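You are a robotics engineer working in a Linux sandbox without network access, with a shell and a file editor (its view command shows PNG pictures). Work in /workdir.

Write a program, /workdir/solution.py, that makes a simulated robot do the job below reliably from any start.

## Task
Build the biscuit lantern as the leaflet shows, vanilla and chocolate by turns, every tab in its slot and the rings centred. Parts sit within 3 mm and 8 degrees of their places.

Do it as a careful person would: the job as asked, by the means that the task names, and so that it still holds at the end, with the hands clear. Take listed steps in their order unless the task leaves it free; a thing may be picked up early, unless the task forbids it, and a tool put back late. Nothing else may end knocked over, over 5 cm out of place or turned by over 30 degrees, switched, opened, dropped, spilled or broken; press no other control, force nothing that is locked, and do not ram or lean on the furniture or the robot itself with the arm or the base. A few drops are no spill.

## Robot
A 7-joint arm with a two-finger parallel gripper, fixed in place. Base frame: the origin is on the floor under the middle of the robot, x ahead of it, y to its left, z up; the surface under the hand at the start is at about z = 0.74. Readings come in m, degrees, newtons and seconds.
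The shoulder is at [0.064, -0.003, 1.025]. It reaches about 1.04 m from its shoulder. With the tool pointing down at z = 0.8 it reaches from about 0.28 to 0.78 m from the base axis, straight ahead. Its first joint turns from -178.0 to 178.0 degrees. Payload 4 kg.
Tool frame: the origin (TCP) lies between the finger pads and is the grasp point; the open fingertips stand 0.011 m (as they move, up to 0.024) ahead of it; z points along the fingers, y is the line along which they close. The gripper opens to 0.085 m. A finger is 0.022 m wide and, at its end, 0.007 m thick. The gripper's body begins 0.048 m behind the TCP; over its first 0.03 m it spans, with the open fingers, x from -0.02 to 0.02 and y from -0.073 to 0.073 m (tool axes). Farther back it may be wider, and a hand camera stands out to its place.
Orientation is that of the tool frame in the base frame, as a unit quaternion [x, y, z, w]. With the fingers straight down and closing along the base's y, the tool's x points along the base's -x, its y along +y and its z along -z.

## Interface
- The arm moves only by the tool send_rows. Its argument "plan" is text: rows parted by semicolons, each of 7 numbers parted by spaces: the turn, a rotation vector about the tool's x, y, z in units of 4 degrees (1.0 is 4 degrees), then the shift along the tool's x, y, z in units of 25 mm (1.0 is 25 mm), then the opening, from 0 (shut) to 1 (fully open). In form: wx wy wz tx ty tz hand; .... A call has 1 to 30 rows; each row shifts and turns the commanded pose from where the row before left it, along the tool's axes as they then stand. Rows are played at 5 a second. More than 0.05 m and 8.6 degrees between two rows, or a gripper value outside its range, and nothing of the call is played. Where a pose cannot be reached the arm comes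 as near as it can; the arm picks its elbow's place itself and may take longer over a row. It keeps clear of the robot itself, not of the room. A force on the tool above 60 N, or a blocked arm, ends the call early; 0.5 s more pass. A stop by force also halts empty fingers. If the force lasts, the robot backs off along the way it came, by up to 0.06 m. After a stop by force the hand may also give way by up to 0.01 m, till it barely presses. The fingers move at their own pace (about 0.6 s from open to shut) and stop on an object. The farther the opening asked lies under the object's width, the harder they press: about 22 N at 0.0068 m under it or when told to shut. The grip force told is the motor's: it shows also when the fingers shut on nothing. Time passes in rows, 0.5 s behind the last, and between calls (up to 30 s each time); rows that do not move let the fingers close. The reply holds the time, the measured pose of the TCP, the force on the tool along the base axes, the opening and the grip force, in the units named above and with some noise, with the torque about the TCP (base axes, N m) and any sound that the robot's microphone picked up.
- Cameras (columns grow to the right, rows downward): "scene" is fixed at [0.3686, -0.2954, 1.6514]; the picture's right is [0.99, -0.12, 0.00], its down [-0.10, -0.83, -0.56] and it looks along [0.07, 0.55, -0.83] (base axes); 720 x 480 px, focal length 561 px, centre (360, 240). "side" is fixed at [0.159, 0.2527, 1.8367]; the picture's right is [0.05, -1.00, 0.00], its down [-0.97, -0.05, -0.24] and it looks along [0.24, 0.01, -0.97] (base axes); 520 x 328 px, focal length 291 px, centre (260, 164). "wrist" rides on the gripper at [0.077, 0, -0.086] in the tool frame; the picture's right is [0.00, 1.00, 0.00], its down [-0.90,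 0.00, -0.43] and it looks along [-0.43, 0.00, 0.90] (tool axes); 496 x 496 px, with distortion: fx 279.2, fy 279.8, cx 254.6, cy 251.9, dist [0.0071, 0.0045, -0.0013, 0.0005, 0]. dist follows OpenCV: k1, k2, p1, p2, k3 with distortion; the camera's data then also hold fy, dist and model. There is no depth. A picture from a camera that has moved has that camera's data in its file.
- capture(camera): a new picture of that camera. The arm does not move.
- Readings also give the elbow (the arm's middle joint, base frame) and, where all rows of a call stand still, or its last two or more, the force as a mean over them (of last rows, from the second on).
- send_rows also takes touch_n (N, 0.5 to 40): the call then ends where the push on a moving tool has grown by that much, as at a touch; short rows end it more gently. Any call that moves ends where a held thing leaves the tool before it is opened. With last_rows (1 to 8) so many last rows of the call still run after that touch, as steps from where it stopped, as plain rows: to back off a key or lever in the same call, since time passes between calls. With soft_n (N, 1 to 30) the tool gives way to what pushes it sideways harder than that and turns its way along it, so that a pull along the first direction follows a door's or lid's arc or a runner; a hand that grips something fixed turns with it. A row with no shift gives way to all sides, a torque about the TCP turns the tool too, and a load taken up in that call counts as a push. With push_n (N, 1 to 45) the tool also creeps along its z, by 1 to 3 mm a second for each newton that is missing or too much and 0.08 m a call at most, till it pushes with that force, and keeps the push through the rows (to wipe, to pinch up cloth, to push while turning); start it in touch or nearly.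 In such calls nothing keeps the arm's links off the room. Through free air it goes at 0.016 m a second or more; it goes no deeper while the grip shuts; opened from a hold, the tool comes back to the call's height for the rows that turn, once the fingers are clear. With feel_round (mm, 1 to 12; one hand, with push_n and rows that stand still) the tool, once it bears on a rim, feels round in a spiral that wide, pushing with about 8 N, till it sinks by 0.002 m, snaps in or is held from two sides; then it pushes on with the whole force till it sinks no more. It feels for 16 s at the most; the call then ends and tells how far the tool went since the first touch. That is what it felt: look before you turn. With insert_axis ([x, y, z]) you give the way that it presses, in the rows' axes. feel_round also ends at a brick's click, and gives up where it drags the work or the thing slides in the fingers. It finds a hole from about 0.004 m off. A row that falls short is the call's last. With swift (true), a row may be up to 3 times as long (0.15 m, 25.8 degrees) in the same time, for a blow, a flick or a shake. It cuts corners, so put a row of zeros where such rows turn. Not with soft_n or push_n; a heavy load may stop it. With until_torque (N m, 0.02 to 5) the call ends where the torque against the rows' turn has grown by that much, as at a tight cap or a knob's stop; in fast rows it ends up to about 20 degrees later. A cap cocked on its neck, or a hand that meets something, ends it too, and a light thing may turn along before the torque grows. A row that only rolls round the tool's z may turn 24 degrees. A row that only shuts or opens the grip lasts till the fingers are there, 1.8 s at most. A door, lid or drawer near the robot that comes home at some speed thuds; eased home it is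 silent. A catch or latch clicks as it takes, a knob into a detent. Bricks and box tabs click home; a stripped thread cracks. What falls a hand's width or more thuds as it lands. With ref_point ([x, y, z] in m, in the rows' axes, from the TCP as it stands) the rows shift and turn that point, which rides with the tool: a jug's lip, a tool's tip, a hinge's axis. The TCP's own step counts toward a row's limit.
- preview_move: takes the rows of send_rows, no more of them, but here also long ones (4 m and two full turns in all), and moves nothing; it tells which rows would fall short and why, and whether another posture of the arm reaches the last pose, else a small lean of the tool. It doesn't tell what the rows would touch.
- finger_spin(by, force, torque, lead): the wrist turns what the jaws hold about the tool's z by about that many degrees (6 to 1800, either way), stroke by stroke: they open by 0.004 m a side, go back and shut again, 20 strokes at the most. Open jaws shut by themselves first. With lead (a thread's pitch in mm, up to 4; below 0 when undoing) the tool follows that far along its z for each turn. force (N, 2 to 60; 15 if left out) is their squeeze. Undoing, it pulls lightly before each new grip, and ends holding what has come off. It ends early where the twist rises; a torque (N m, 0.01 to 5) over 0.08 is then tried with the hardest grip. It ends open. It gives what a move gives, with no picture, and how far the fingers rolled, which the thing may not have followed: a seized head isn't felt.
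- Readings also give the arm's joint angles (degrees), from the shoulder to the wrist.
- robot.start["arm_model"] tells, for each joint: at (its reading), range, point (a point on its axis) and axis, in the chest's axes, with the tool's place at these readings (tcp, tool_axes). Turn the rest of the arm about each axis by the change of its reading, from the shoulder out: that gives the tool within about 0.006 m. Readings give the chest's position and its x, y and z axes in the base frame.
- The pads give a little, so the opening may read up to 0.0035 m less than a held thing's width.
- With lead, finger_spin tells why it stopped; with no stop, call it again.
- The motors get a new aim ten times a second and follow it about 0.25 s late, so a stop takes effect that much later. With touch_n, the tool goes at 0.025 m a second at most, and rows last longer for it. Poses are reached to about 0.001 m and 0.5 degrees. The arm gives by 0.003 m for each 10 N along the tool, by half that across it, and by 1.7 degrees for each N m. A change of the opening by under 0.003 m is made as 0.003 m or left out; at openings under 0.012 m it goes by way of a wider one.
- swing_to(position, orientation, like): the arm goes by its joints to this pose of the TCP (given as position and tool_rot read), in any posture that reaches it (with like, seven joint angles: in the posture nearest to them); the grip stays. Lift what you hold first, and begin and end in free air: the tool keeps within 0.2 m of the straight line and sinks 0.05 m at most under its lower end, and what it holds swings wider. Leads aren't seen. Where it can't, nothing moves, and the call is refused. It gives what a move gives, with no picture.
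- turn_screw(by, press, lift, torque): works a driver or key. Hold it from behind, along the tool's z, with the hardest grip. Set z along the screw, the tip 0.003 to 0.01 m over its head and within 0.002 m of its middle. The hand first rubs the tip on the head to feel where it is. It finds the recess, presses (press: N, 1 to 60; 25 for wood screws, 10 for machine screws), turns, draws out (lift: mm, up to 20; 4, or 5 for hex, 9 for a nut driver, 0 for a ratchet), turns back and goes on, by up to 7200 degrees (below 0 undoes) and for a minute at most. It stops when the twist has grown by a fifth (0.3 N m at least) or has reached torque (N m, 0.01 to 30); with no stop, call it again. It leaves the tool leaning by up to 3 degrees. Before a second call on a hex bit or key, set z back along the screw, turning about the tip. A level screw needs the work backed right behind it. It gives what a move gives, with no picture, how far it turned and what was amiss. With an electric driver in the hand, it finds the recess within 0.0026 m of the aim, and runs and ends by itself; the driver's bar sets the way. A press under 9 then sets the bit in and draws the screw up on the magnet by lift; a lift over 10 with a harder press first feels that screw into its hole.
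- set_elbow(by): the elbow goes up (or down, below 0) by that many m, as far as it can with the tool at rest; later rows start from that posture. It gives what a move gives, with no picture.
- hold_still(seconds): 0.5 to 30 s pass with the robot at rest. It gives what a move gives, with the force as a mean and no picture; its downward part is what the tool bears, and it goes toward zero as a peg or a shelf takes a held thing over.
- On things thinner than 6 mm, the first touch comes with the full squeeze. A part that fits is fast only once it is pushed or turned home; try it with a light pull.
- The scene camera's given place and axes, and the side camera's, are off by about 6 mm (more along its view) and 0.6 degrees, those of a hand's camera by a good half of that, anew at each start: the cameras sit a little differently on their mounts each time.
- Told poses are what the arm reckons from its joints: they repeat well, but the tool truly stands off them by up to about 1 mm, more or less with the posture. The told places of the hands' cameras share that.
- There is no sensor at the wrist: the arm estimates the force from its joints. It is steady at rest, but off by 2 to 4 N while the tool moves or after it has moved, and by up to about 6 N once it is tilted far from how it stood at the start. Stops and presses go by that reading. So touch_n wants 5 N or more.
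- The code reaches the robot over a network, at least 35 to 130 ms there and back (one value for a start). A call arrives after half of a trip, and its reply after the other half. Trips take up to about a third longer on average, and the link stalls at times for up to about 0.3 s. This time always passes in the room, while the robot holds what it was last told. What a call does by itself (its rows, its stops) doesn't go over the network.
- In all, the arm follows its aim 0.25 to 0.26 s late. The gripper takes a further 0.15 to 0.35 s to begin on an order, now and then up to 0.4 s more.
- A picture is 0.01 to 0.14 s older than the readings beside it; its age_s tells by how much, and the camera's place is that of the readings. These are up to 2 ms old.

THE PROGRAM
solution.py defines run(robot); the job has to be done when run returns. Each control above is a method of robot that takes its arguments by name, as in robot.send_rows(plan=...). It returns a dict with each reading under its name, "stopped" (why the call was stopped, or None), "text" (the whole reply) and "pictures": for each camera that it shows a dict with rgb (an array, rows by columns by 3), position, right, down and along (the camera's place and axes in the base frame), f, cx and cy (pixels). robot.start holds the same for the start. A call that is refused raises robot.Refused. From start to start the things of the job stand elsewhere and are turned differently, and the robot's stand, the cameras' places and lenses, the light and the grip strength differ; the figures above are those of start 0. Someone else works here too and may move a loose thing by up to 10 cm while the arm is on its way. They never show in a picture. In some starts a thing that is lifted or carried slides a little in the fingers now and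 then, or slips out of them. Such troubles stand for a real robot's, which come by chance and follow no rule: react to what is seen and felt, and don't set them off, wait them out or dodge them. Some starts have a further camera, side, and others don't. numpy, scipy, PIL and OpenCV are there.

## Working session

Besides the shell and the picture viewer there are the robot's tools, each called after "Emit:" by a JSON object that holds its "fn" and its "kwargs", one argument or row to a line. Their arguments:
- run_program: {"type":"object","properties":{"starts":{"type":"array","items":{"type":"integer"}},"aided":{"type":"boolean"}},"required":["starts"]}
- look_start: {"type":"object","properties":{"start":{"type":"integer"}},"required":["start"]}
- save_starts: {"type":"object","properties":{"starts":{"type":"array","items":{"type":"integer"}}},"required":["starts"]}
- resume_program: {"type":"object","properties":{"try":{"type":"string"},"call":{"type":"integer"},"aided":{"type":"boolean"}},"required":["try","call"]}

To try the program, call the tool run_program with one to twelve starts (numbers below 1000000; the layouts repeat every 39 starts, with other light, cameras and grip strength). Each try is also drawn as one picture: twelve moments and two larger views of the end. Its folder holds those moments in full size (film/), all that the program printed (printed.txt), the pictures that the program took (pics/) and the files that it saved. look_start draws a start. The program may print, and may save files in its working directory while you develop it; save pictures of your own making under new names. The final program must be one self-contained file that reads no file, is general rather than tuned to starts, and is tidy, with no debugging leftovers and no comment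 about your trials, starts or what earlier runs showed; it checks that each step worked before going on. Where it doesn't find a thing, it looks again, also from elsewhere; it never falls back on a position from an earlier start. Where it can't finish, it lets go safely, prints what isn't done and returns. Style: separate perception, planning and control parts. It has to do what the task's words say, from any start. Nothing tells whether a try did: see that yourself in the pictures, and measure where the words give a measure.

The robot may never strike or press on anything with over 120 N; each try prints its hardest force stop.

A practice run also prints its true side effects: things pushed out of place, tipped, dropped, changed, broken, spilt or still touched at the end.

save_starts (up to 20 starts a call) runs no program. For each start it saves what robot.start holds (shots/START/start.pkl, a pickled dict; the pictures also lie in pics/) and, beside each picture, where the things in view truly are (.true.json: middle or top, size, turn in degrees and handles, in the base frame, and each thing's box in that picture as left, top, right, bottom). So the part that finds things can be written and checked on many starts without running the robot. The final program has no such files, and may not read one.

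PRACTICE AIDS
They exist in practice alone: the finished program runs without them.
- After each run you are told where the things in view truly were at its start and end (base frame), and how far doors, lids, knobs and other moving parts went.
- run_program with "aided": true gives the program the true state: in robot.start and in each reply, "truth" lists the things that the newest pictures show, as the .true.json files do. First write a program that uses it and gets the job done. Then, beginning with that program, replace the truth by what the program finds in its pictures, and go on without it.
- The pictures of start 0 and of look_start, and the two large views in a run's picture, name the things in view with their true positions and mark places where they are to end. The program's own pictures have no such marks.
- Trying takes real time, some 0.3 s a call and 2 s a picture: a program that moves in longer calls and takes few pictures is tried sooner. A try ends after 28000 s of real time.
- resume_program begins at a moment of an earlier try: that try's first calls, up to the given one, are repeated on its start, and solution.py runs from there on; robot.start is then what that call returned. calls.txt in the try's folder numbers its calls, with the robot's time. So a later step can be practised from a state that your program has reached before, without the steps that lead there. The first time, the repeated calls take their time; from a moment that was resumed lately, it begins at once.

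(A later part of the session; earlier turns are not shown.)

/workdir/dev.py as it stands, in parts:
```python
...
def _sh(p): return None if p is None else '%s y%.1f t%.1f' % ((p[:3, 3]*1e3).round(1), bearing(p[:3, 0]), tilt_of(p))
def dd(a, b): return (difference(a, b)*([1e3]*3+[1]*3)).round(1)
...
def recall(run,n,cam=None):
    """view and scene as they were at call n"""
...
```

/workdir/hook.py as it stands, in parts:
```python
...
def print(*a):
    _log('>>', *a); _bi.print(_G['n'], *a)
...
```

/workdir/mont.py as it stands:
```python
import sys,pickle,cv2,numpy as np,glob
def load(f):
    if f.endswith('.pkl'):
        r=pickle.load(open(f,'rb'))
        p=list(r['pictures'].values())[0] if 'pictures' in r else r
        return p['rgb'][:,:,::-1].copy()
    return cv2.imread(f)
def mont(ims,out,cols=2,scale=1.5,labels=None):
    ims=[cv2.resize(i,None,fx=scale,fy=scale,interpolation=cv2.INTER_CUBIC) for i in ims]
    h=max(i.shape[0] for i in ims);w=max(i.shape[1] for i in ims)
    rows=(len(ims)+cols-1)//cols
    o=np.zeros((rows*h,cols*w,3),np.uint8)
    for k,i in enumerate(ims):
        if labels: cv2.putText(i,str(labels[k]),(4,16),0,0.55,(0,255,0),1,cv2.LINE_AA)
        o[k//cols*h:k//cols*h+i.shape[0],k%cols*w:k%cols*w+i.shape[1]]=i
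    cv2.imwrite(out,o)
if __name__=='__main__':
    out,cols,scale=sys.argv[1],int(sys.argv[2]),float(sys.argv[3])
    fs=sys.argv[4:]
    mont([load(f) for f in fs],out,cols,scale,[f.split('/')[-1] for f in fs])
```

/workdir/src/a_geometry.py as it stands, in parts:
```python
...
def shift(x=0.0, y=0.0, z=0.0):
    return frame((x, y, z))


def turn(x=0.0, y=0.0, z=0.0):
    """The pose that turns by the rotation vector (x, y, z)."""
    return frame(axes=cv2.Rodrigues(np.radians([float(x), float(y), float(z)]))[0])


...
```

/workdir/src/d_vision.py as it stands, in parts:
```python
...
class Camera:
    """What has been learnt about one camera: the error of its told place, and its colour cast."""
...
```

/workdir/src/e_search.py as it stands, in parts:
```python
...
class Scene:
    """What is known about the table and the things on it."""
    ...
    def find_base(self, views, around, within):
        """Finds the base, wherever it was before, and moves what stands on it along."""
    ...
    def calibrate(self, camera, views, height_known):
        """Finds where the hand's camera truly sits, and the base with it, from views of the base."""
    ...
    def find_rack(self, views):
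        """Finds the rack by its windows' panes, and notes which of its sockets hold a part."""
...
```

View /workdir/runs/025_start69/film.png

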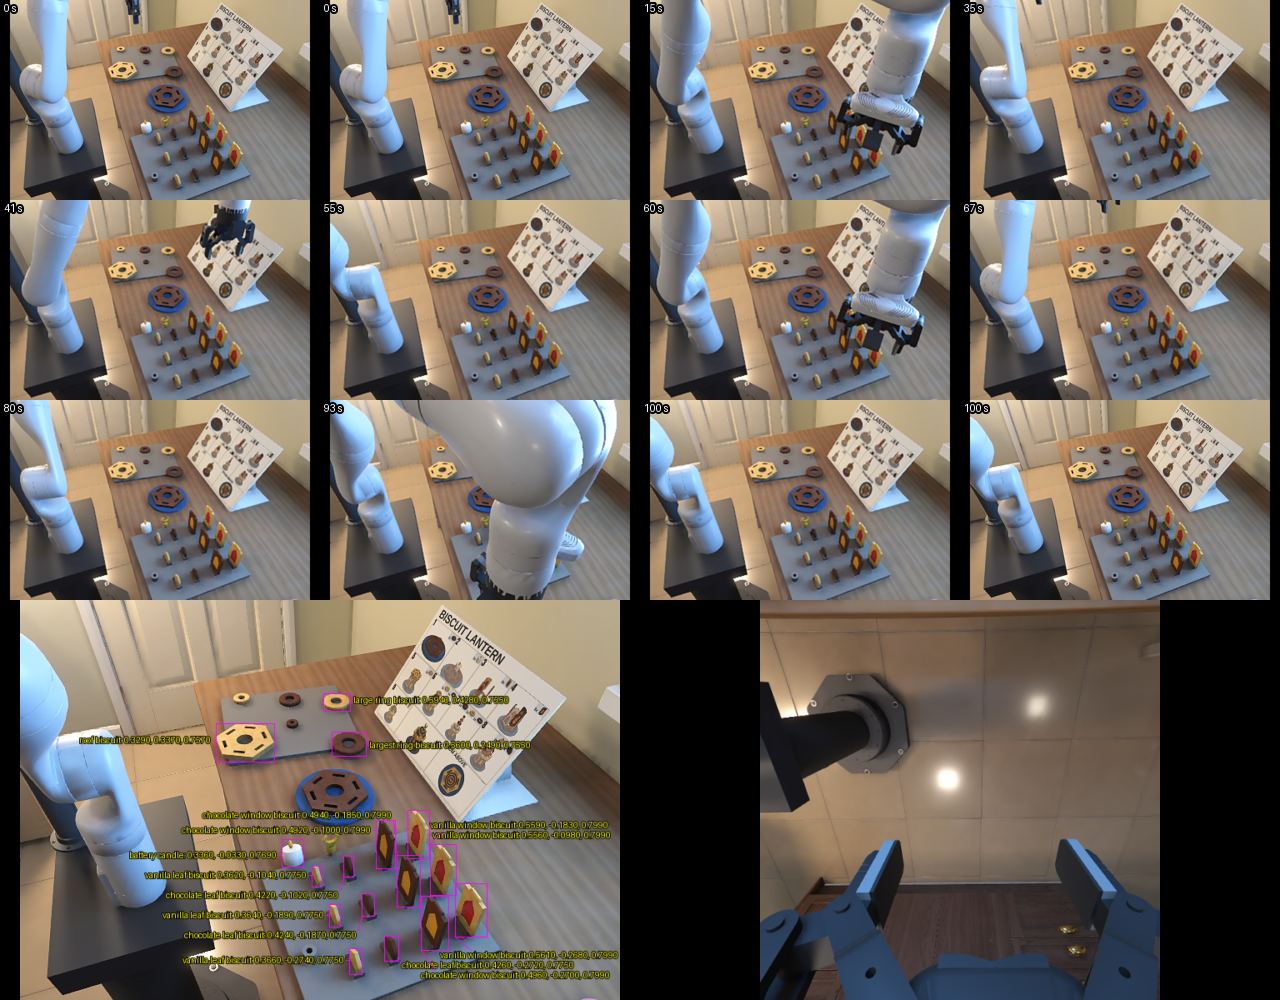

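```bash
cd /workdir && cat dev.py sv.py ed.py && ls runs/025_start69 runs/025_start69/pics | head -70 && grep -h "calib" runs/0*/log.txt | awk '{$1="";$2="";print}' | sort -u | cut -c1-100 | awk 'NR%2==0' | head -50
```

```text
import glob,pickle,sys
for _f in sorted(glob.glob('/workdir/src/*.py')):
    exec(compile(open(_f).read(),_f,'exec'))
from mont import mont,load
np.set_printoptions(precision=3,suppress=True,linewidth=170)
def capview(f,cam=None):
    r=pickle.load(open(f,'rb'));st=r['state'];n,p=list(r['pictures'].items())[0]
    if n!='wrist': return View(p)
    return View(p,cam,frame(st['position'],Rotation.from_quat(st['tool_rot']).as_matrix()),st['grip_width'])
def overlay(view,items,scale=3,crop=True,blockers=(),reach=2,pad=20,gamma=0.75):
    im=cv2.resize((255*(view.rgb[:,:,::-1]/255)**gamma).astype(np.uint8),None,fx=scale,fy=scale,interpolation=cv2.INTER_CUBIC)
    allp=[]
    for shape,pose in items:
        s=Sighting(view,shape,pose,list(blockers),reach)
        if not s.count: continue
        allp.append(s.expected)
        for p,o,w,rim in zip(s.expected,s.offset,s.weight,s.rim):
            q=((p+.5)*scale-.5)
            cv2.circle(im,(int(q[0]*16),int(q[1]*16)),14,(0,255,0) if abs(o)<1 and w>.15 else (255,0,255),-1,cv2.LINE_AA,4)
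    if crop and allp:
        p=np.vstack(allp);a=np.maximum((p.min(0)-pad)*scale,0).astype(int);b=((p.max(0)+pad)*scale).astype(int)
        im=im[a[1]:b[1],a[0]:b[0]]
    return im.copy()
def rectify(view,pose,hx,hy,res=0.2,grid=5,gamma=0.8):
    """picture of the plane z=0 of pose, x right, y up; mm grid"""
    gx=np.arange(-hx,hx,res)+res/2;gy=-(np.arange(-hy,hy,res)+res/2)
    X,Y=np.meshgrid(gx,gy);P=carry(pose,np.stack([X,Y,0*X],-1)*MM)
    im=np.ascontiguousarray((255*(sample(view.rgb,view.project(P))[:,:,::-1]/255)**gamma).astype(np.uint8))
    if grid:
        for x in np.arange(-(hx//grid)*grid,hx,grid):
            for y in np.arange(-(hy//grid)*grid,hy,grid):
                cv2.circle(im,(int(round((x+hx)/res-.5)),int(round((hy-y)/res-.5))),2 if x==0 or y==0 else 1,(0,255,0) if x%10==0 and y%10==0 else (255,255,0),-1)
    return im
def hexshape(a=62,r=48.25,L=27.2,W=8.3,hole=19.55,h=12,col='chocolate'):
    slots=[carry(turn(z=60*k),at_height(rectangle(r-W/2,r+W/2,-L/2,L/2),0))[:,:2] for k in range(6)]
    out=carry(turn(z=30),at_height(circle(a/np.cos(np.pi/6),6),0))[:,:2]
    return Shape([prism(out,-h,0,slots+[circle(hole)])],col)
def calib(run,ids,B0,h=12):
    cam=Camera();V=[capview('runs/%s/cap_%03d.pkl'%(run,i),cam) for i in ids];S=hexshape(h=h)
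    def subj(x):
        cam.correction=nudged(np.eye(4),x[:6]);B=nudged(B0,x[6:12])
        return [(v,S,B,[]) for v in V]
    f=align(subj,[.005,.005,.015,.5,.5,.5,.01,.01,.005,.2,.2,5],[20,14,10,6,4,3,2,2])
    k=np.array([1e3]*3+[1]*3+[1e3]*3+[1]*3)
    print(f.values*k,np.sqrt(np.diag(f.covariance))*k,round(f.support,3),f.count)
    subj(f.values);return cam,nudged(B0,f.values[6:12]),V

def falsecol(v):
    c=v.colours;o=np.zeros(v.rgb.shape,np.float32)+v.rgb.mean(2,keepdims=True)*0.25
    for k,col in (('white',(255,255,255)),('blue',(255,80,0)),('chocolate',(255,0,255)),('vanilla',(0,255,0)),('gold',(0,220,255)),('red',(0,0,255))):
        o=o*(1-c[k][...,None])+c[k][...,None]*np.array(col)
    return o.astype(np.uint8)
def _sh(p): return None if p is None else '%s y%.1f t%.1f' % ((p[:3, 3]*1e3).round(1), bearing(p[:3, 0]), tilt_of(p))
def dd(a, b): return (difference(a, b)*([1e3]*3+[1]*3)).round(1)
def ld(a, b): return dd(inverse(b)@a, np.eye(4))
def rdir(run): return sorted(glob.glob('/workdir/runs/%s*'%run))[0]
def recall(run,n,cam=None):
    """view and scene as they were at call n"""
    d=rdir(run);r=pickle.load(open('%s/v%04d.pkl'%(d,n),'rb'))
    k=sorted(glob.glob(d+'/v*.pkl')).index('%s/v%04d.pkl'%(d,n))
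    fs=sorted(glob.glob(d+'/pics/*_wrist.png'),key=lambda f:int(f.split('/')[-1].split('_')[0]))
    fs=fs[len(fs)-len(glob.glob(d+'/v*.pkl')):] if r.get('jpg') is None else None
    pic=dict(r['pic'],rgb=(cv2.imread(fs[k]) if fs else cv2.imdecode(r['jpg'],1))[:,:,::-1])
    if cam is None: cam=Camera();cam.correction=r['corr'];cam.casts=list(r['casts'])
    v=View(pic,cam,r['tool'],r['opening']);S=Scene();S.table=r['table']
    for t,p in zip(S.things,r['things']): t.pose=p
    S.lantern=[S.things[i] for i in r['lantern']];v.in_hand=r['in_hand'];v.load=r['load'] and S.things[r['load']]
    return v,S
def drawn(v,items,scale=1.4,blockers=None):
    im=cv2.resize((255*(v.rgb[:,:,::-1]/255)**.75).astype(np.uint8),None,fx=scale,fy=scale,interpolation=cv2.INTER_CUBIC)
    for i,(shape,pose) in enumerate(items):
        s=Sighting(v,shape,pose,v.hand()+[b for j,b in enumerate(items) if j!=i],2)
        if s.count:
            for p,o,w in zip(s.expected,s.offset,s.weight):
                q=((p+.5)*scale-.5);cv2.circle(im,(int(q[0]*16),int(q[1]*16)),9,(0,255,0) if abs(o)<1 and w>.15 else (255,0,255),-1,cv2.LINE_AA,4)
    return im
from dev import *
# python3 sv.py run scale cols [raw] [crop=x0,y0,x1,y1] n1 n2 ...
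run,scale,cols=sys.argv[1],float(sys.argv[2]),int(sys.argv[3]);ims=[];lab=[];raw=False;c=(0,0,496,496)
for a in sys.argv[4:]:
    if a=='raw': raw=True;continue
    if a=='ov': raw=False;continue
    if a.startswith('crop'): c=list(map(int,a[5:].split(',')));continue
    v,S=recall(run,int(a));items=[(t.shape,t.pose) for t in S.known() if t.shape.colour and t.kind is not LEAFLET]
    if v.load: items.append((v.load.shape,v.tool@v.in_hand))
    im=drawn(v,[] if raw else items,scale);ims.append(im[int(c[1]*scale):int(c[3]*scale),int(c[0]*scale):int(c[2]*scale)].copy());lab.append(a)
mont(ims,'v/a.png',cols,1,lab)
class Ed:
    def __init__(s,f): s.f='/workdir/'+f;s.s=open(s.f).read()
    def rep(s,a,b):
        assert s.s.count(a)==1,(s.s.count(a),a);s.s=s.s.replace(a,b);return s
    def span(s,a,b,new):
        i=s.s.index(a);j=s.s.index(b,i+1) if b else len(s.s);s.s=s.s[:i]+new+s.s[j:];return s
    def __enter__(s): return s
    def __exit__(s,t,*a):
        if t is None: open(s.f,'w').write(s.s)
runs/025_start69:
calls.txt
film
film.png
log.txt
pics
printed.txt
solution.py
v0007.pkl
v0009.pkl
v0011.pkl
v0013.pkl
v0015.pkl
v0017.pkl
v0019.pkl
v0021.pkl
v0023.pkl
v0025.pkl
v0028.pkl
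v0030.pkl
v0032.pkl
v0034.pkl
v0036.pkl
v0038.pkl
v0040.pkl
v0042.pkl
v0044.pkl
v0046.pkl
v0048.pkl
v0050.pkl
v0052.pkl
v0054.pkl
v0056.pkl
v0058.pkl

runs/025_start69/pics:
000_scene.json
000_scene.png
000_side.json
000_side.png
000_wrist.json
000_wrist.png
001_scene.json
001_scene.png
002_side.json
002_side.png
008_wrist.json
008_wrist.png
010_wrist.json
010_wrist.png
013_wrist.json
013_wrist.png
015_wrist.json
015_wrist.png
017_wrist.json
017_wrist.png
020_wrist.json
020_wrist.png
022_wrist.json
022_wrist.png
024_wrist.json
024_wrist.png
027_wrist.json
027_wrist.png
029_wrist.json
029_wrist.png
033_wrist.json
033_wrist.png
035_wrist.json
035_wrist.png
  calib True [ 1.3 0.6 -1.4 0.2 -0.3 0.1] [469.6 99.9 763.4] y-120.0 t0.0
  calib True [-0.1 2.3 -0.5 0.1 0.0 0.2] [331.6 402.7 763.4] y-135.0 t0.0
  calib True [-0.2 -0.1 4.0 0.2 -0.1 -0.1] [570.5 50.8 763.6] y0.0 t0.0
  calib True [-0.2 2.4 -0.4 0.1 0.1 0.1] [331.8 402.7 764. ] y-135.0 t0.0
  calib True [-0.4 -0.7 -1.7 -0.1 -0.2 -0.2] [470.9 -0.3 763.1] y-180.0 t0.0
  calib True [-0.4 2.3 -0.5 0.1 0.1 0.1] [331.8 402.7 764. ] y-135.0 t0.0
  calib True [-0.6 -0.0 -8.6 0.5 0.1 0.0] [332. 473.2 763.9] y-75.0 t0.0
  calib True [-0.6 3.0 -2.0 0.1 0.3 -0.4] [419.6 -49.5 764.8] y60.0 t0.0
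  calib True [-0.7 -2.1 -1.7 0.2 -0.4 0.3] [403.1 474.1 763.6] y-15.0 t0.0
  calib True [-0.8 -3.1 1.5 0.1 -0.1 -0.3] [403.1 331.9 763.5] y165.0 t0.0
  calib True [-0.9 -0.8 -8.1 0.4 0.1 0.0] [331.8 473.5 764. ] y-75.0 t0.0
  calib True [-1.2 2.7 -0.6 -0.2 -0.2 0.1] [473.7 332.1 763.7] y45.0 t0.0
  calib True [-1.3 1.9 -0.6 -0.3 -0.2 0.1] [473.5 332.1 764. ] y44.9 t0.0
  calib True [-1.6 0.6 2.3 -0.4 -0.0 -0.4] [419.9 -49.5 763.6] y-119.9 t0.0
  calib True [-1.7 0.8 2.2 -0.4 -0.0 -0.4] [420. -49.6 764. ] y-120.0 t0.0
  calib True [-1.8 -1.4 -2.6 -0.0 0.2 -0.1] [332.4 403.3 764. ] y-15.0 t0.0
  calib True [-1.8 1.2 2.1 -0.3 0.0 -0.3] [420. -49.5 764. ] y-120.0 t0.0
  calib True [-2.0 1.1 -1.6 -0.0 -0.0 -0.2] [332. 403.1 763.7] y45.0 t0.0
  calib True [-2.0 1.3 -1.5 0.0 -0.0 -0.2] [332. 403.1 763.6] y-135.0 t0.0
  calib True [-4.5 4.9 1.5 0.1 0.4 -0.3] [469.8 50.1 762.7] y-120.1 t0.0
  calib True [-4.7 4.5 1.6 -0.0 0.5 -0.4] [469.9 50. 762.6] y60.0 t0.0
  calib True [-4.9 4.8 1.2 -0.0 0.5 -0.3] [470.7 50.1 764. ] y59.9 t0.0
  calib True [0.0 2.3 -0.4 0.1 0.0 0.1] [331.6 402.6 763.2] y-135.0 t0.0
  calib True [0.1 -0.4 -2.2 0.4 0.3 -0.0] [619.5 49.6 764.3] y0.1 t0.0
  calib True [0.1 0.5 -0.8 -0.1 -0.5 0.0] [470.6 -50.2 763.1] y180.0 t0.0
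  calib True [0.2 -0.6 -2.2 0.4 0.3 -0.0] [619.4 49.7 764.3] y0.1 t0.0
  calib True [0.3 3.0 -1.0 0.2 0.2 -0.4] [419.6 -49.2 764. ] y60.0 t0.0
  calib True [0.4 -0.7 -1.2 0.3 0.3 -0.0] [619.2 50.3 764. ] y0.1 t0.0
  calib True [0.4 1.1 -1.3 0.2 -0.2 0.1] [469.4 99.6 764. ] y-180.0 t0.0
  calib True [0.5 0.4 -1.6 0.1 -0.2 0.2] [469.4 99.8 764. ] y-120.0 t0.0
  calib True [0.6 4.9 -7.3 0.2 -0.1 -0.1] [470.4 100.7 764. ] y-120.0 t0.0
  calib True [0.9 0.2 -6.4 0.2 -0.2 -0.2] [402.6 473.8 764.2] y165.0 t0.0
  calib True [1.2 -1.5 2.9 0.5 0.2 0.3] [402. 403.4 764.8] y-134.9 t0.0
  calib True [1.4 -1.7 -7.5 0.3 -0.1 -0.2] [568.7 50.3 764. ] y-120.0 t0.0
  calib True [1.4 0.7 -1.6 0.2 -0.3 0.2] [469.5 99.8 763.5] y-120.0 t0.0
  calib True [1.4 1.3 -4.4 -0.1 -0.1 -0.2] [331.5 402.1 764. ] y-135.1 t0.0
  calib True [1.5 1.3 -5.4 -0.1 -0.1 -0.2] [331.6 402.1 764.2] y-135.0 t0.0
  calib True [1.6 1.2 -5.1 -0.2 -0.1 -0.2] [331.5 402.2 764. ] y44.9 t0.0
  calib True [1.8 0.7 -4.3 -0.2 -0.1 -0.2] [331.5 402. 764. ] y-135.0 t0.0
  calib True [1.8 0.9 -4.3 -0.2 -0.1 -0.2] [331.5 402. 764. ] y45.0 t0.0
  calib True [2.3 -3.1 5.5 0.3 0.1 0.3] [401.4 403.5 764. ] y-135.0 t0.0
  calib True [2.3 0.4 -1.1 -0.0 0.1 0.0] [297.3 438.1 763.7] y-135.0 t0.0
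  calib True [2.4 0.0 -0.9 -0.1 0.1 0.1] [297.4 438.1 764. ] y-135.0 t0.0
  calib True [3.0 0.3 -1.9 0.2 -0.0 0.2] [469.5 -49. 763.2] y-179.9 t0.0
  calib True [3.2 0.9 -2.1 0.3 -0.1 0.2] [469.6 -48.8 764. ] y-179.9 t0.0
  calib True [3.4 -1.3 5.4 -0.1 -0.2 0.1] [438.1 368.6 764. ] y45.0 t0.0
```

```bash
cd /workdir && export OMP_NUM_THREADS=1 && cat > /tmp/e.py <<'E'
from dev import *
from dev import _sh
cam=Camera()
V=[recall('025_start69',n,cam)[0] for n in range(7,26,2)]
S=Scene()
c=np.array([0.064,0,1.0])
for v in V:
    s=Scene(); print(s.find_base([v],c,0.8),_sh(s.base.pose))
S.base.pose=S.plate.pose=shift(.4666,.1004,.764)@turn(z=60.5)
print(S.calibrate(cam,V,False),dd(cam.correction,np.eye(4)),_sh(S.base.pose))
print(S.calibrate(cam,V,False),dd(cam.correction,np.eye(4)),_sh(S.base.pose))
print(S.find_rack(V),_sh(S.rack.pose))
E
python3 - < /tmp/e.py
```

```text
False None
True [458.9 103.8 759.1] y-179.6 t0.0
True [460.8  98.6 760. ] y120.5 t0.0
True [464.6  95.8 760.5] y60.5 t0.0
False None
False None
True [478.6 104.8 759. ] y0.5 t0.0
True [477.7 101.4 759.7] y-179.4 t0.0
True [475.3  97.7 760.2] y-179.4 t0.0
False None
True [-7.3  0.8 -3.2 -0.  -0.3  0.5] [469.3 100.4 764. ] y60.0 t0.0
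True [-7.3  0.8 -3.2 -0.  -0.2  0.5] [469.3 100.4 764. ] y60.0 t0.0
True [ 459.7 -185.8  740.4] y-88.4 t0.0
```

```bash
cd /workdir && export OMP_NUM_THREADS=1 && python3 sv.py 025_start64 2 4 raw crop=140,130,380,400 852 855 861 863 869 872 876 882 891 920 960 968 && sed -n '/STEP 10/,/STEP 14/p' runs/025_start64/log.txt | cut -c1-180; grep -n "seated" runs/025_start64/log.txt | tail -32 | cut -c1-150
```

```text
413  704 ==== STEP 10 middle ring
413  704 CHOOSE middle ring [451.1 486.6 760.6] y-3.6 t0.0 w56 cost 1.1 lean 0/0 [63  0 58 35] [105   0  50  82]  3.5s
416  712  track True 0.85/0.87 0.86/0.87 0.82/0.84 0.86/0.86 [(0.78, 0.86)] [0.5 0.3 -0.1 0.0 0.0 0.8] T[ -17.4  436.8 -109. ] y-2 t0
418  714  track True 0.80/0.82 0.80/0.80 0.77/0.79 0.75/0.78 [(0.69, 0.75)] [0.0 0.1 -0.1 0.0 -0.0 0.0] T[ -17.4  437.  -109.1] y-2 t0
419  715  settle [-0.2 0.2 -0.3 0.2 -0.0 -0.0]
420  718  feel True [0.2 -0.3 0.1 -0.1 0.1 0.0]
454  758  pinch 17 55.8>56.0/1.2 55.6>56.0/0.4 55.2>55.5/2.8
455  760  route [(0.957), (0.927)] 0.3s
458  765  held 0.65/0.67 [-0.1 -0.8 0.8 0.4 -0.1 0.1] dent 0.3 0.8s T[-2.8  0.3 34.2] y-0 t0
458  765  follow True 0.78/0.77 [0.3 -0.0 -0.4 0.0 0.0 0.0] T[-1.1 -0.2 -0.4] y30 t0
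460  769  feel True left 2.6
460  769    load 55.5/2.5
461  769  held 0.72/0.75 [-0.7 -0.5 1.3 0.3 0.6 0.1] dent 0.2 0.9s T[-1.6 -0.6 12.2] y-0 t0
461  769  follow True 0.78/0.77 [-0.2 0.2 0.1 0.0 -0.0 0.0] T[-0.9 -0.3 -0.3] y30 t0
463  772  settle [-0.1 -0.4 -0.4 -0.2 0.1 -0.0]
464  773  feel True left -0.1
467  776  follow True 0.83/0.80 [0.1 -0.3 -0.2 0.0 -0.0 -0.0] T[-1.  -0.  -0.4] y30 t0
467  776  seated middle ring True 0.67/0.70 0.74/0.74 [0.7 -0.3 -0.0 0.0 0.0 0.0] T[-2.6  0.3 10.1] y-1 t0
467  776 ==== STEP 11 small ring
467  776 CHOOSE small ring [278.9 476.5 760.3] y-100.4 t37.0 w43 cost 2.0 lean 37/0 [93 50 50 43] [104   0  53  -7]  4.8s
468  782  route [(0.872), (0.842)] 0.2s
471  788  track False 0.52/0.54 0.53/0.53 [(0.54, 0.53)] [0.0 0.0 0.0 0.0 0.0 0.0] T[-186.8  426.  -108.1] y-10 t0
471  788 >> Trying again: the small ring was not where it was seen.
478  816  find small ring 3 [(0.79, '[282.4 475.8 756.1] y-57.5 t21.0')]  T[-184.6  425.9 -113.1] y11 t0 1.5s
478  816  recall 0.72 [279.2 476.  758.1] y-98.6 t38.3
478  816 CHOOSE small ring [282.4 475.8 756.1] y-57.5 t21.0 w43 cost 1.9 lean 21/0 [99 37 34 83] [104   0  53  -7]  6.7s
481  826  track True 0.33/0.33 0.68/0.67 0.74/0.80 0.74/0.76 [(0.72, 0.68), (0.72, 0.74)] [-0.3 0.8 -1.1 -1.9 -0.2 0.2] T[-183.9  426.5 -114. ] y11 t0
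483  827  track True 0.75/0.81 0.81/0.82 [(0.75, 0.81)] [0.3 -0.6 1.5 -0.7 -0.2 -0.0] T[-184.7  425.9 -112.7] y11 t0
484  828  settle [-0.2 -0.1 0.4 -0.2 -0.2 -0.1]
485  832  feel True [0.5 -0.0 -0.6 0.0 -0.2 0.2]
507  858  pinch 11 43.6>43.5/0.9 42.8>43.2/1.9
508  860  route [(0.97), (0.94)] 0.2s
511  867  held 0.64/0.62 [-1.8 0.3 1.0 -0.1 -0.2 0.1] dent 0.6 0.6s T[-3.7 -0.3 44.6] y-1 t0
511  867  follow True 0.87/0.88 [-0.2 0.2 0.4 -0.0 0.0 0.0] T[-0.8 -0.2 -0. ] y30 t0
513  870  feel True left 3.0
514  870  held 0.69/0.68 [-1.7 0.0 1.2 0.0 -0.0 0.1] dent 0.6 0.5s T[-2.  -0.5 24.2] y-1 t0
514  870  follow True 0.86/0.88 [-0.0 -0.1 -0.2 -0.0 -0.0 -0.0] T[-0.8 -0.1 -0.2] y30 t0
515  872  settle [0.1 0.4 0.1 0.2 -0.0 -0.1]
516  874  feel True left -0.7
519  877  follow True 0.89/0.89 [0.1 -0.0 0.3 -0.0 -0.0 -0.1] T[-1.  -0.1  0.1] y30 t0
519  877  seated small ring True 0.79/0.77 0.86/0.88 [-0.6 0.4 0.0 0.0 0.0 0.0] T[-1.3 -0.5 22.6] y-1 t0
519  877 ==== STEP 12 smallest ring
519  877 CHOOSE smallest ring [485.3 377.6 761.1] y118.9 t11.2 w29 cost 2.1 lean 3/8 [73  0 56  8] [110  -3  44  19]  6.6s
522  887  track True 0.83/0.81 0.79/0.81 0.79/0.80 [(0.71, 0.79)] [-0.8 0.7 -0.9 -10.3 -4.4 -1.7] T[  16.   326.5 -109.1] y5 t0
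524  890  track True 0.83/0.86 0.81/0.85 0.81/0.85 0.87/0.87 [(0.76, 0.87)] [0.2 -0.3 -0.0 -0.0 -0.0 -2.2] T[  16.2  326.9 -109.1] y3 t0
525  891  settle [0.5 0.2 -0.5 0.0 0.0 -0.1]
526  894  feel True [-0.1 -0.2 -0.1 -0.0 0.1 0.1]
546  918  pinch 10 28.6>28.8/1.8
547  920  route [(0.985), (0.955)] 0.3s
550  924  held 0.83/0.85 [-0.4 -0.2 1.0 0.1 0.0 0.1] dent 0.2 0.0s T[-2.   0.1 56.9] y-1 t0
550  924  follow True 0.88/0.90 [-0.4 -0.1 -0.1 0.0 -0.0 0.0] T[-0.6 -0.  -0. ] y30 t0
552  927  feel True left 2.2
553  927  held 0.77/0.77 [-0.5 -0.2 0.8 0.2 0.1 0.0] dent 0.3 0.5s T[-1.9 -0.  35.8] y-1 t0
553  927  follow True 0.89/0.91 [0.2 0.0 0.1 0.0 -0.0 0.0] T[-0.9 -0.   0.1] y30 t0
554  929  settle [-0.0 0.1 -0.4 -0.0 0.1 -0.1]
555  930  feel True left 0.1
558  934  follow True 0.88/0.89 [0.3 0.0 0.1 0.0 -0.0 -0.1] T[-1.1 -0.1  0.2] y30 t0
558  934  seated smallest ring True 0.79/0.80 0.83/0.82 [-0.5 -0.2 0.0 0.0 0.0 0.0] T[-1.6  0.2 33.7] y-1 t0
563  945  follow True 0.87/0.89 [-0.2 0.3 -0.4 -0.0 -0.0 0.0] T[-0.9 -0.3 -0.3] y30 t0
563  945  seated largest ring True 0.81/0.80 0.82/0.79 [0.0 -0.1 0.0 0.0 0.0 0.0] T[-0.9 -0.2  0.2] y0 t0
563  945  seated large ring True 0.79/0.77 0.79/0.77 [-0.8 -0.3 0.0 0.0 0.0 0.0] T[-1.   0.   0.2] y-1 t0
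563  945  seated middle ring True 0.87/0.86 0.95/0.95 [0.8 -0.6 -0.0 0.0 0.0 0.0] T[-2.6  0.4 11.2] y-1 t0
563  945  seated small ring True 0.86/0.85 0.89/0.89 [-1.3 0.3 0.0 0.0 0.0 0.0] T[-0.5 -0.6 22.2] y-1 t0
563  945  seated smallest ring True 0.82/0.83 0.82/0.84 [-0.5 -0.3 0.0 0.0 0.0 0.0] T[-1.2  0.  33.2] y-1 t0
563  945 ==== STEP 13 chocolate leaf
563  945 CHOOSE chocolate leaf [ 423.3 -225.5  762.1] y-87.8 t0.0 w34 cost 1.2 lean 0/0 [110   0  33  34] [116   0  44  -8]  1.8s
566  958  track True 0.83/0.81 0.78/0.77 0.76/0.75 0.78/0.75 [(0.61, 0.78)] [-0.7 0.7 -0.1 -0.0 0.0 -0.7] T[-0.2 -0.9  0.4] y-1 t0
568  959  track True 0.85/0.84 0.76/0.72 0.76/0.72 0.78/0.71 [(0.61, 0.78)] [0.5 0.1 -0.1 -0.0 0.0 1.4] T[ 0.2 -0.8  0.3] y1 t0
569  960  settle [0.3 0.0 0.5 0.0 -0.1 0.1]
570  964  feel True [0.6 -0.2 0.3 -0.0 0.1 -0.1]
592  990  pinch 11 33.5>34.0/3.1
593  992  route [(0.994), (0.934)] 0.3s
596  997  held 0.64/0.64 [-1.4 -0.1 0.5 -0.2 -1.4 -0.1] dent 0.2 0.7s T[-0.3  1.1 -0.5] y1 t0
596  997  follow True 0.90/0.91 [-0.2 0.1 -0.1 -0.0 0.0 0.0] T[-0.7 -0.1 -0.4] y30 t0
598 1002  feel True left 10.1
599 1002  held 0.57/0.55 [-0.5 -0.0 0.4 -0.1 -0.8 0.1] dent 0.3 0.5s T[-0.3  0.1 -0.7] y1 t1
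599 1002  follow True 0.91/0.91 [-0.1 0.1 -0.0 0.0 0.0 -0.0] T[-0.7 -0.1 -0.4] y30 t0
600 1003  settle [0.3 0.1 0.3 0.2 0.1 0.0]
601 1005  feel True left -0.0
602 1005  held 0.66/0.63 [-0.7 0.1 0.5 -0.2 -0.8 0.1] dent 0.5 0.6s T[-0.1  1.1 -1.1] y1 t1
605 1009  follow True 0.91/0.92 [-0.0 0.0 -0.2 -0.0 0.0 0.0] T[-0.7  0.  -0.6] y30 t0
605 1009  seated chocolate leaf True 0.81/0.79 0.90/0.88 [0.2 -1.1 -1.5 -0.5 -0.7 0.4] T[-0.1 -1.8 -1.7] y1 t0
605 1009 ==== STEP 14 vanilla leaf
35: 59  159  seated candle True 0.70/0.65 0.76/0.75 [0.5 0.9 -0.0 0.0 0.0 0.0] T[-1.5 -1.  -1.4] y5 t0
54: 97  216  seated vanilla window True 0.83/0.84 0.88/0.91 [0.5 -0.4 0.1 -0.0 0.0 -0.2] T[ 0.7 -0.9 -0.3] y-0 t0
72:128  259  seated vanilla window True 0.83/0.83 0.85/0.87 [-0.3 0.5 0.1 -0.0 -0.0 0.3] T[-1.6  0.3 -0.1] y0 t0
91:170  323  seated vanilla window True 0.87/0.90 0.88/0.91 [0.6 0.1 0.1 -0.0 -0.0 -0.2] T[ 1.1  1.1 -0.4] y-0 t0
110:202  381  seated chocolate window True 0.80/0.79 0.82/0.82 [-0.5 0.5 0.0 -0.0 -0.0 0.3] T[-1.1 -0.9 -0.1] y0 t0
128:240  442  seated chocolate window True 0.69/0.70 0.67/0.68 [0.3 0.8 0.0 0.0 -0.0 -0.1] T[-0.8  0.6 -0.4] y-0 t0
146:278  502  seated chocolate window True 0.77/0.78 0.78/0.81 [0.4 -0.1 0.0 -0.0 -0.0 -0.8] T[ 0.8  0.3 -0.1] y-1 t0
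148:283  514  seated candle True 0.81/0.81 0.88/0.83 [0.1 0.4 -0.0 0.0 0.0 0.0] T[-1.3 -0.6 -1. ] y5 t0
149:283  514  seated vanilla window True 0.84/0.82 0.84/0.80 [0.1 -0.5 0.1 -0.0 0.0 -0.2] T[ 0.3 -0.9  0.1] y-0 t0
150:283  514  seated vanilla window True 0.81/0.81 0.81/0.82 [0.1 0.4 0.1 0.0 -0.0 0.1] T[-1.3  0.1  0. ] y0 t0
151:283  514  seated vanilla window True 0.86/0.86 0.88/0.86 [0.3 -0.1 -0.3 -0.0 0.0 0.1] T[ 1.   0.7 -0.4] y0 t0
152:283  514  seated chocolate window True 0.81/0.79 0.81/0.78 [-0.1 0.2 -0.0 -0.0 -0.0 0.3] T[-0.7 -1.2 -0.1] y0 t0
153:283  514  seated chocolate window True 0.83/0.79 0.84/0.80 [0.4 0.6 -0.1 -0.0 -0.0 -0.2] T[-0.8  0.5 -0.2] y-0 t0
154:283  514  seated chocolate window True 0.82/0.82 0.83/0.81 [0.3 -0.5 -0.2 -0.0 -0.0 -0.3] T[ 0.8 -0.3 -0.3] y-0 t0
171:337  595  seated roof True 0.84/0.85 0.84/0.87 [0.4 0.5 0.3 -0.0 -0.0 -0.2] T[-1.  -0.4 -0.3] y30 t0
188:378  655  seated largest ring True 0.73/0.76 0.84/0.85 [0.6 -0.1 -0.0 0.0 0.0 0.0] T[-1.4 -0.  -0.5] y0 t0
206:413  704  seated large ring True 0.77/0.77 0.77/0.79 [-1.1 -0.3 0.0 0.0 0.0 0.0] T[-0.6  0.2 -0.5] y-1 t0
224:467  776  seated middle ring True 0.67/0.70 0.74/0.74 [0.7 -0.3 -0.0 0.0 0.0 0.0] T[-2.6  0.3 10.1] y-1 t0
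247:519  877  seated small ring True 0.79/0.77 0.86/0.88 [-0.6 0.4 0.0 0.0 0.0 0.0] T[-1.3 -0.5 22.6] y-1 t0
264:558  934  seated smallest ring True 0.79/0.80 0.83/0.82 [-0.5 -0.2 0.0 0.0 0.0 0.0] T[-1.6  0.2 33.7] y-1 t0
266:563  945  seated largest ring True 0.81/0.80 0.82/0.79 [0.0 -0.1 0.0 0.0 0.0 0.0] T[-0.9 -0.2  0.2] y0 t0
267:563  945  seated large ring True 0.79/0.77 0.79/0.77 [-0.8 -0.3 0.0 0.0 0.0 0.0] T[-1.   0.   0.2] y-1 t0
268:563  945  seated middle ring True 0.87/0.86 0.95/0.95 [0.8 -0.6 -0.0 0.0 0.0 0.0] T[-2.6  0.4 11.2] y-1 t0
269:563  945  seated small ring True 0.86/0.85 0.89/0.89 [-1.3 0.3 0.0 0.0 0.0 0.0] T[-0.5 -0.6 22.2] y-1 t0
270:563  945  seated smallest ring True 0.82/0.83 0.82/0.84 [-0.5 -0.3 0.0 0.0 0.0 0.0] T[-1.2  0.  33.2] y-1 t0
288:605 1009  seated chocolate leaf True 0.81/0.79 0.90/0.88 [0.2 -1.1 -1.5 -0.5 -0.7 0.4] T[-0.1 -1.8 -1.7] y1 t0
306:649 1068  seated vanilla leaf True 0.84/0.83 0.90/0.90 [-0.1 0.9 -0.1 -0.0 -0.0 0.1] T[-0.5 -0.2 -0.1] y-0 t0
325:695 1132  seated chocolate leaf True 0.69/0.67 0.76/0.79 [0.5 0.5 -0.3 1.4 -1.1 -0.4] T[-1.6  0.5 -0.3] y-0 t0
343:740 1198  seated vanilla leaf True 0.71/0.68 0.77/0.70 [-0.6 -0.6 -0.0 -0.0 0.0 1.1] T[-0.5  0.8  0.3] y1 t0
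362:785 1259  seated chocolate leaf True 0.73/0.74 0.79/0.80 [-0.1 -0.3 -0.1 -0.0 -0.0 -1.2] T[0.6 0.3 0.3] y-0 t0
381:830 1322  seated vanilla leaf True 0.78/0.77 0.81/0.78 [-0.8 -0.4 -0.1 -0.0 0.0 -0.2] T[ 1.5 -0.2  0.4] y-0 t0
```

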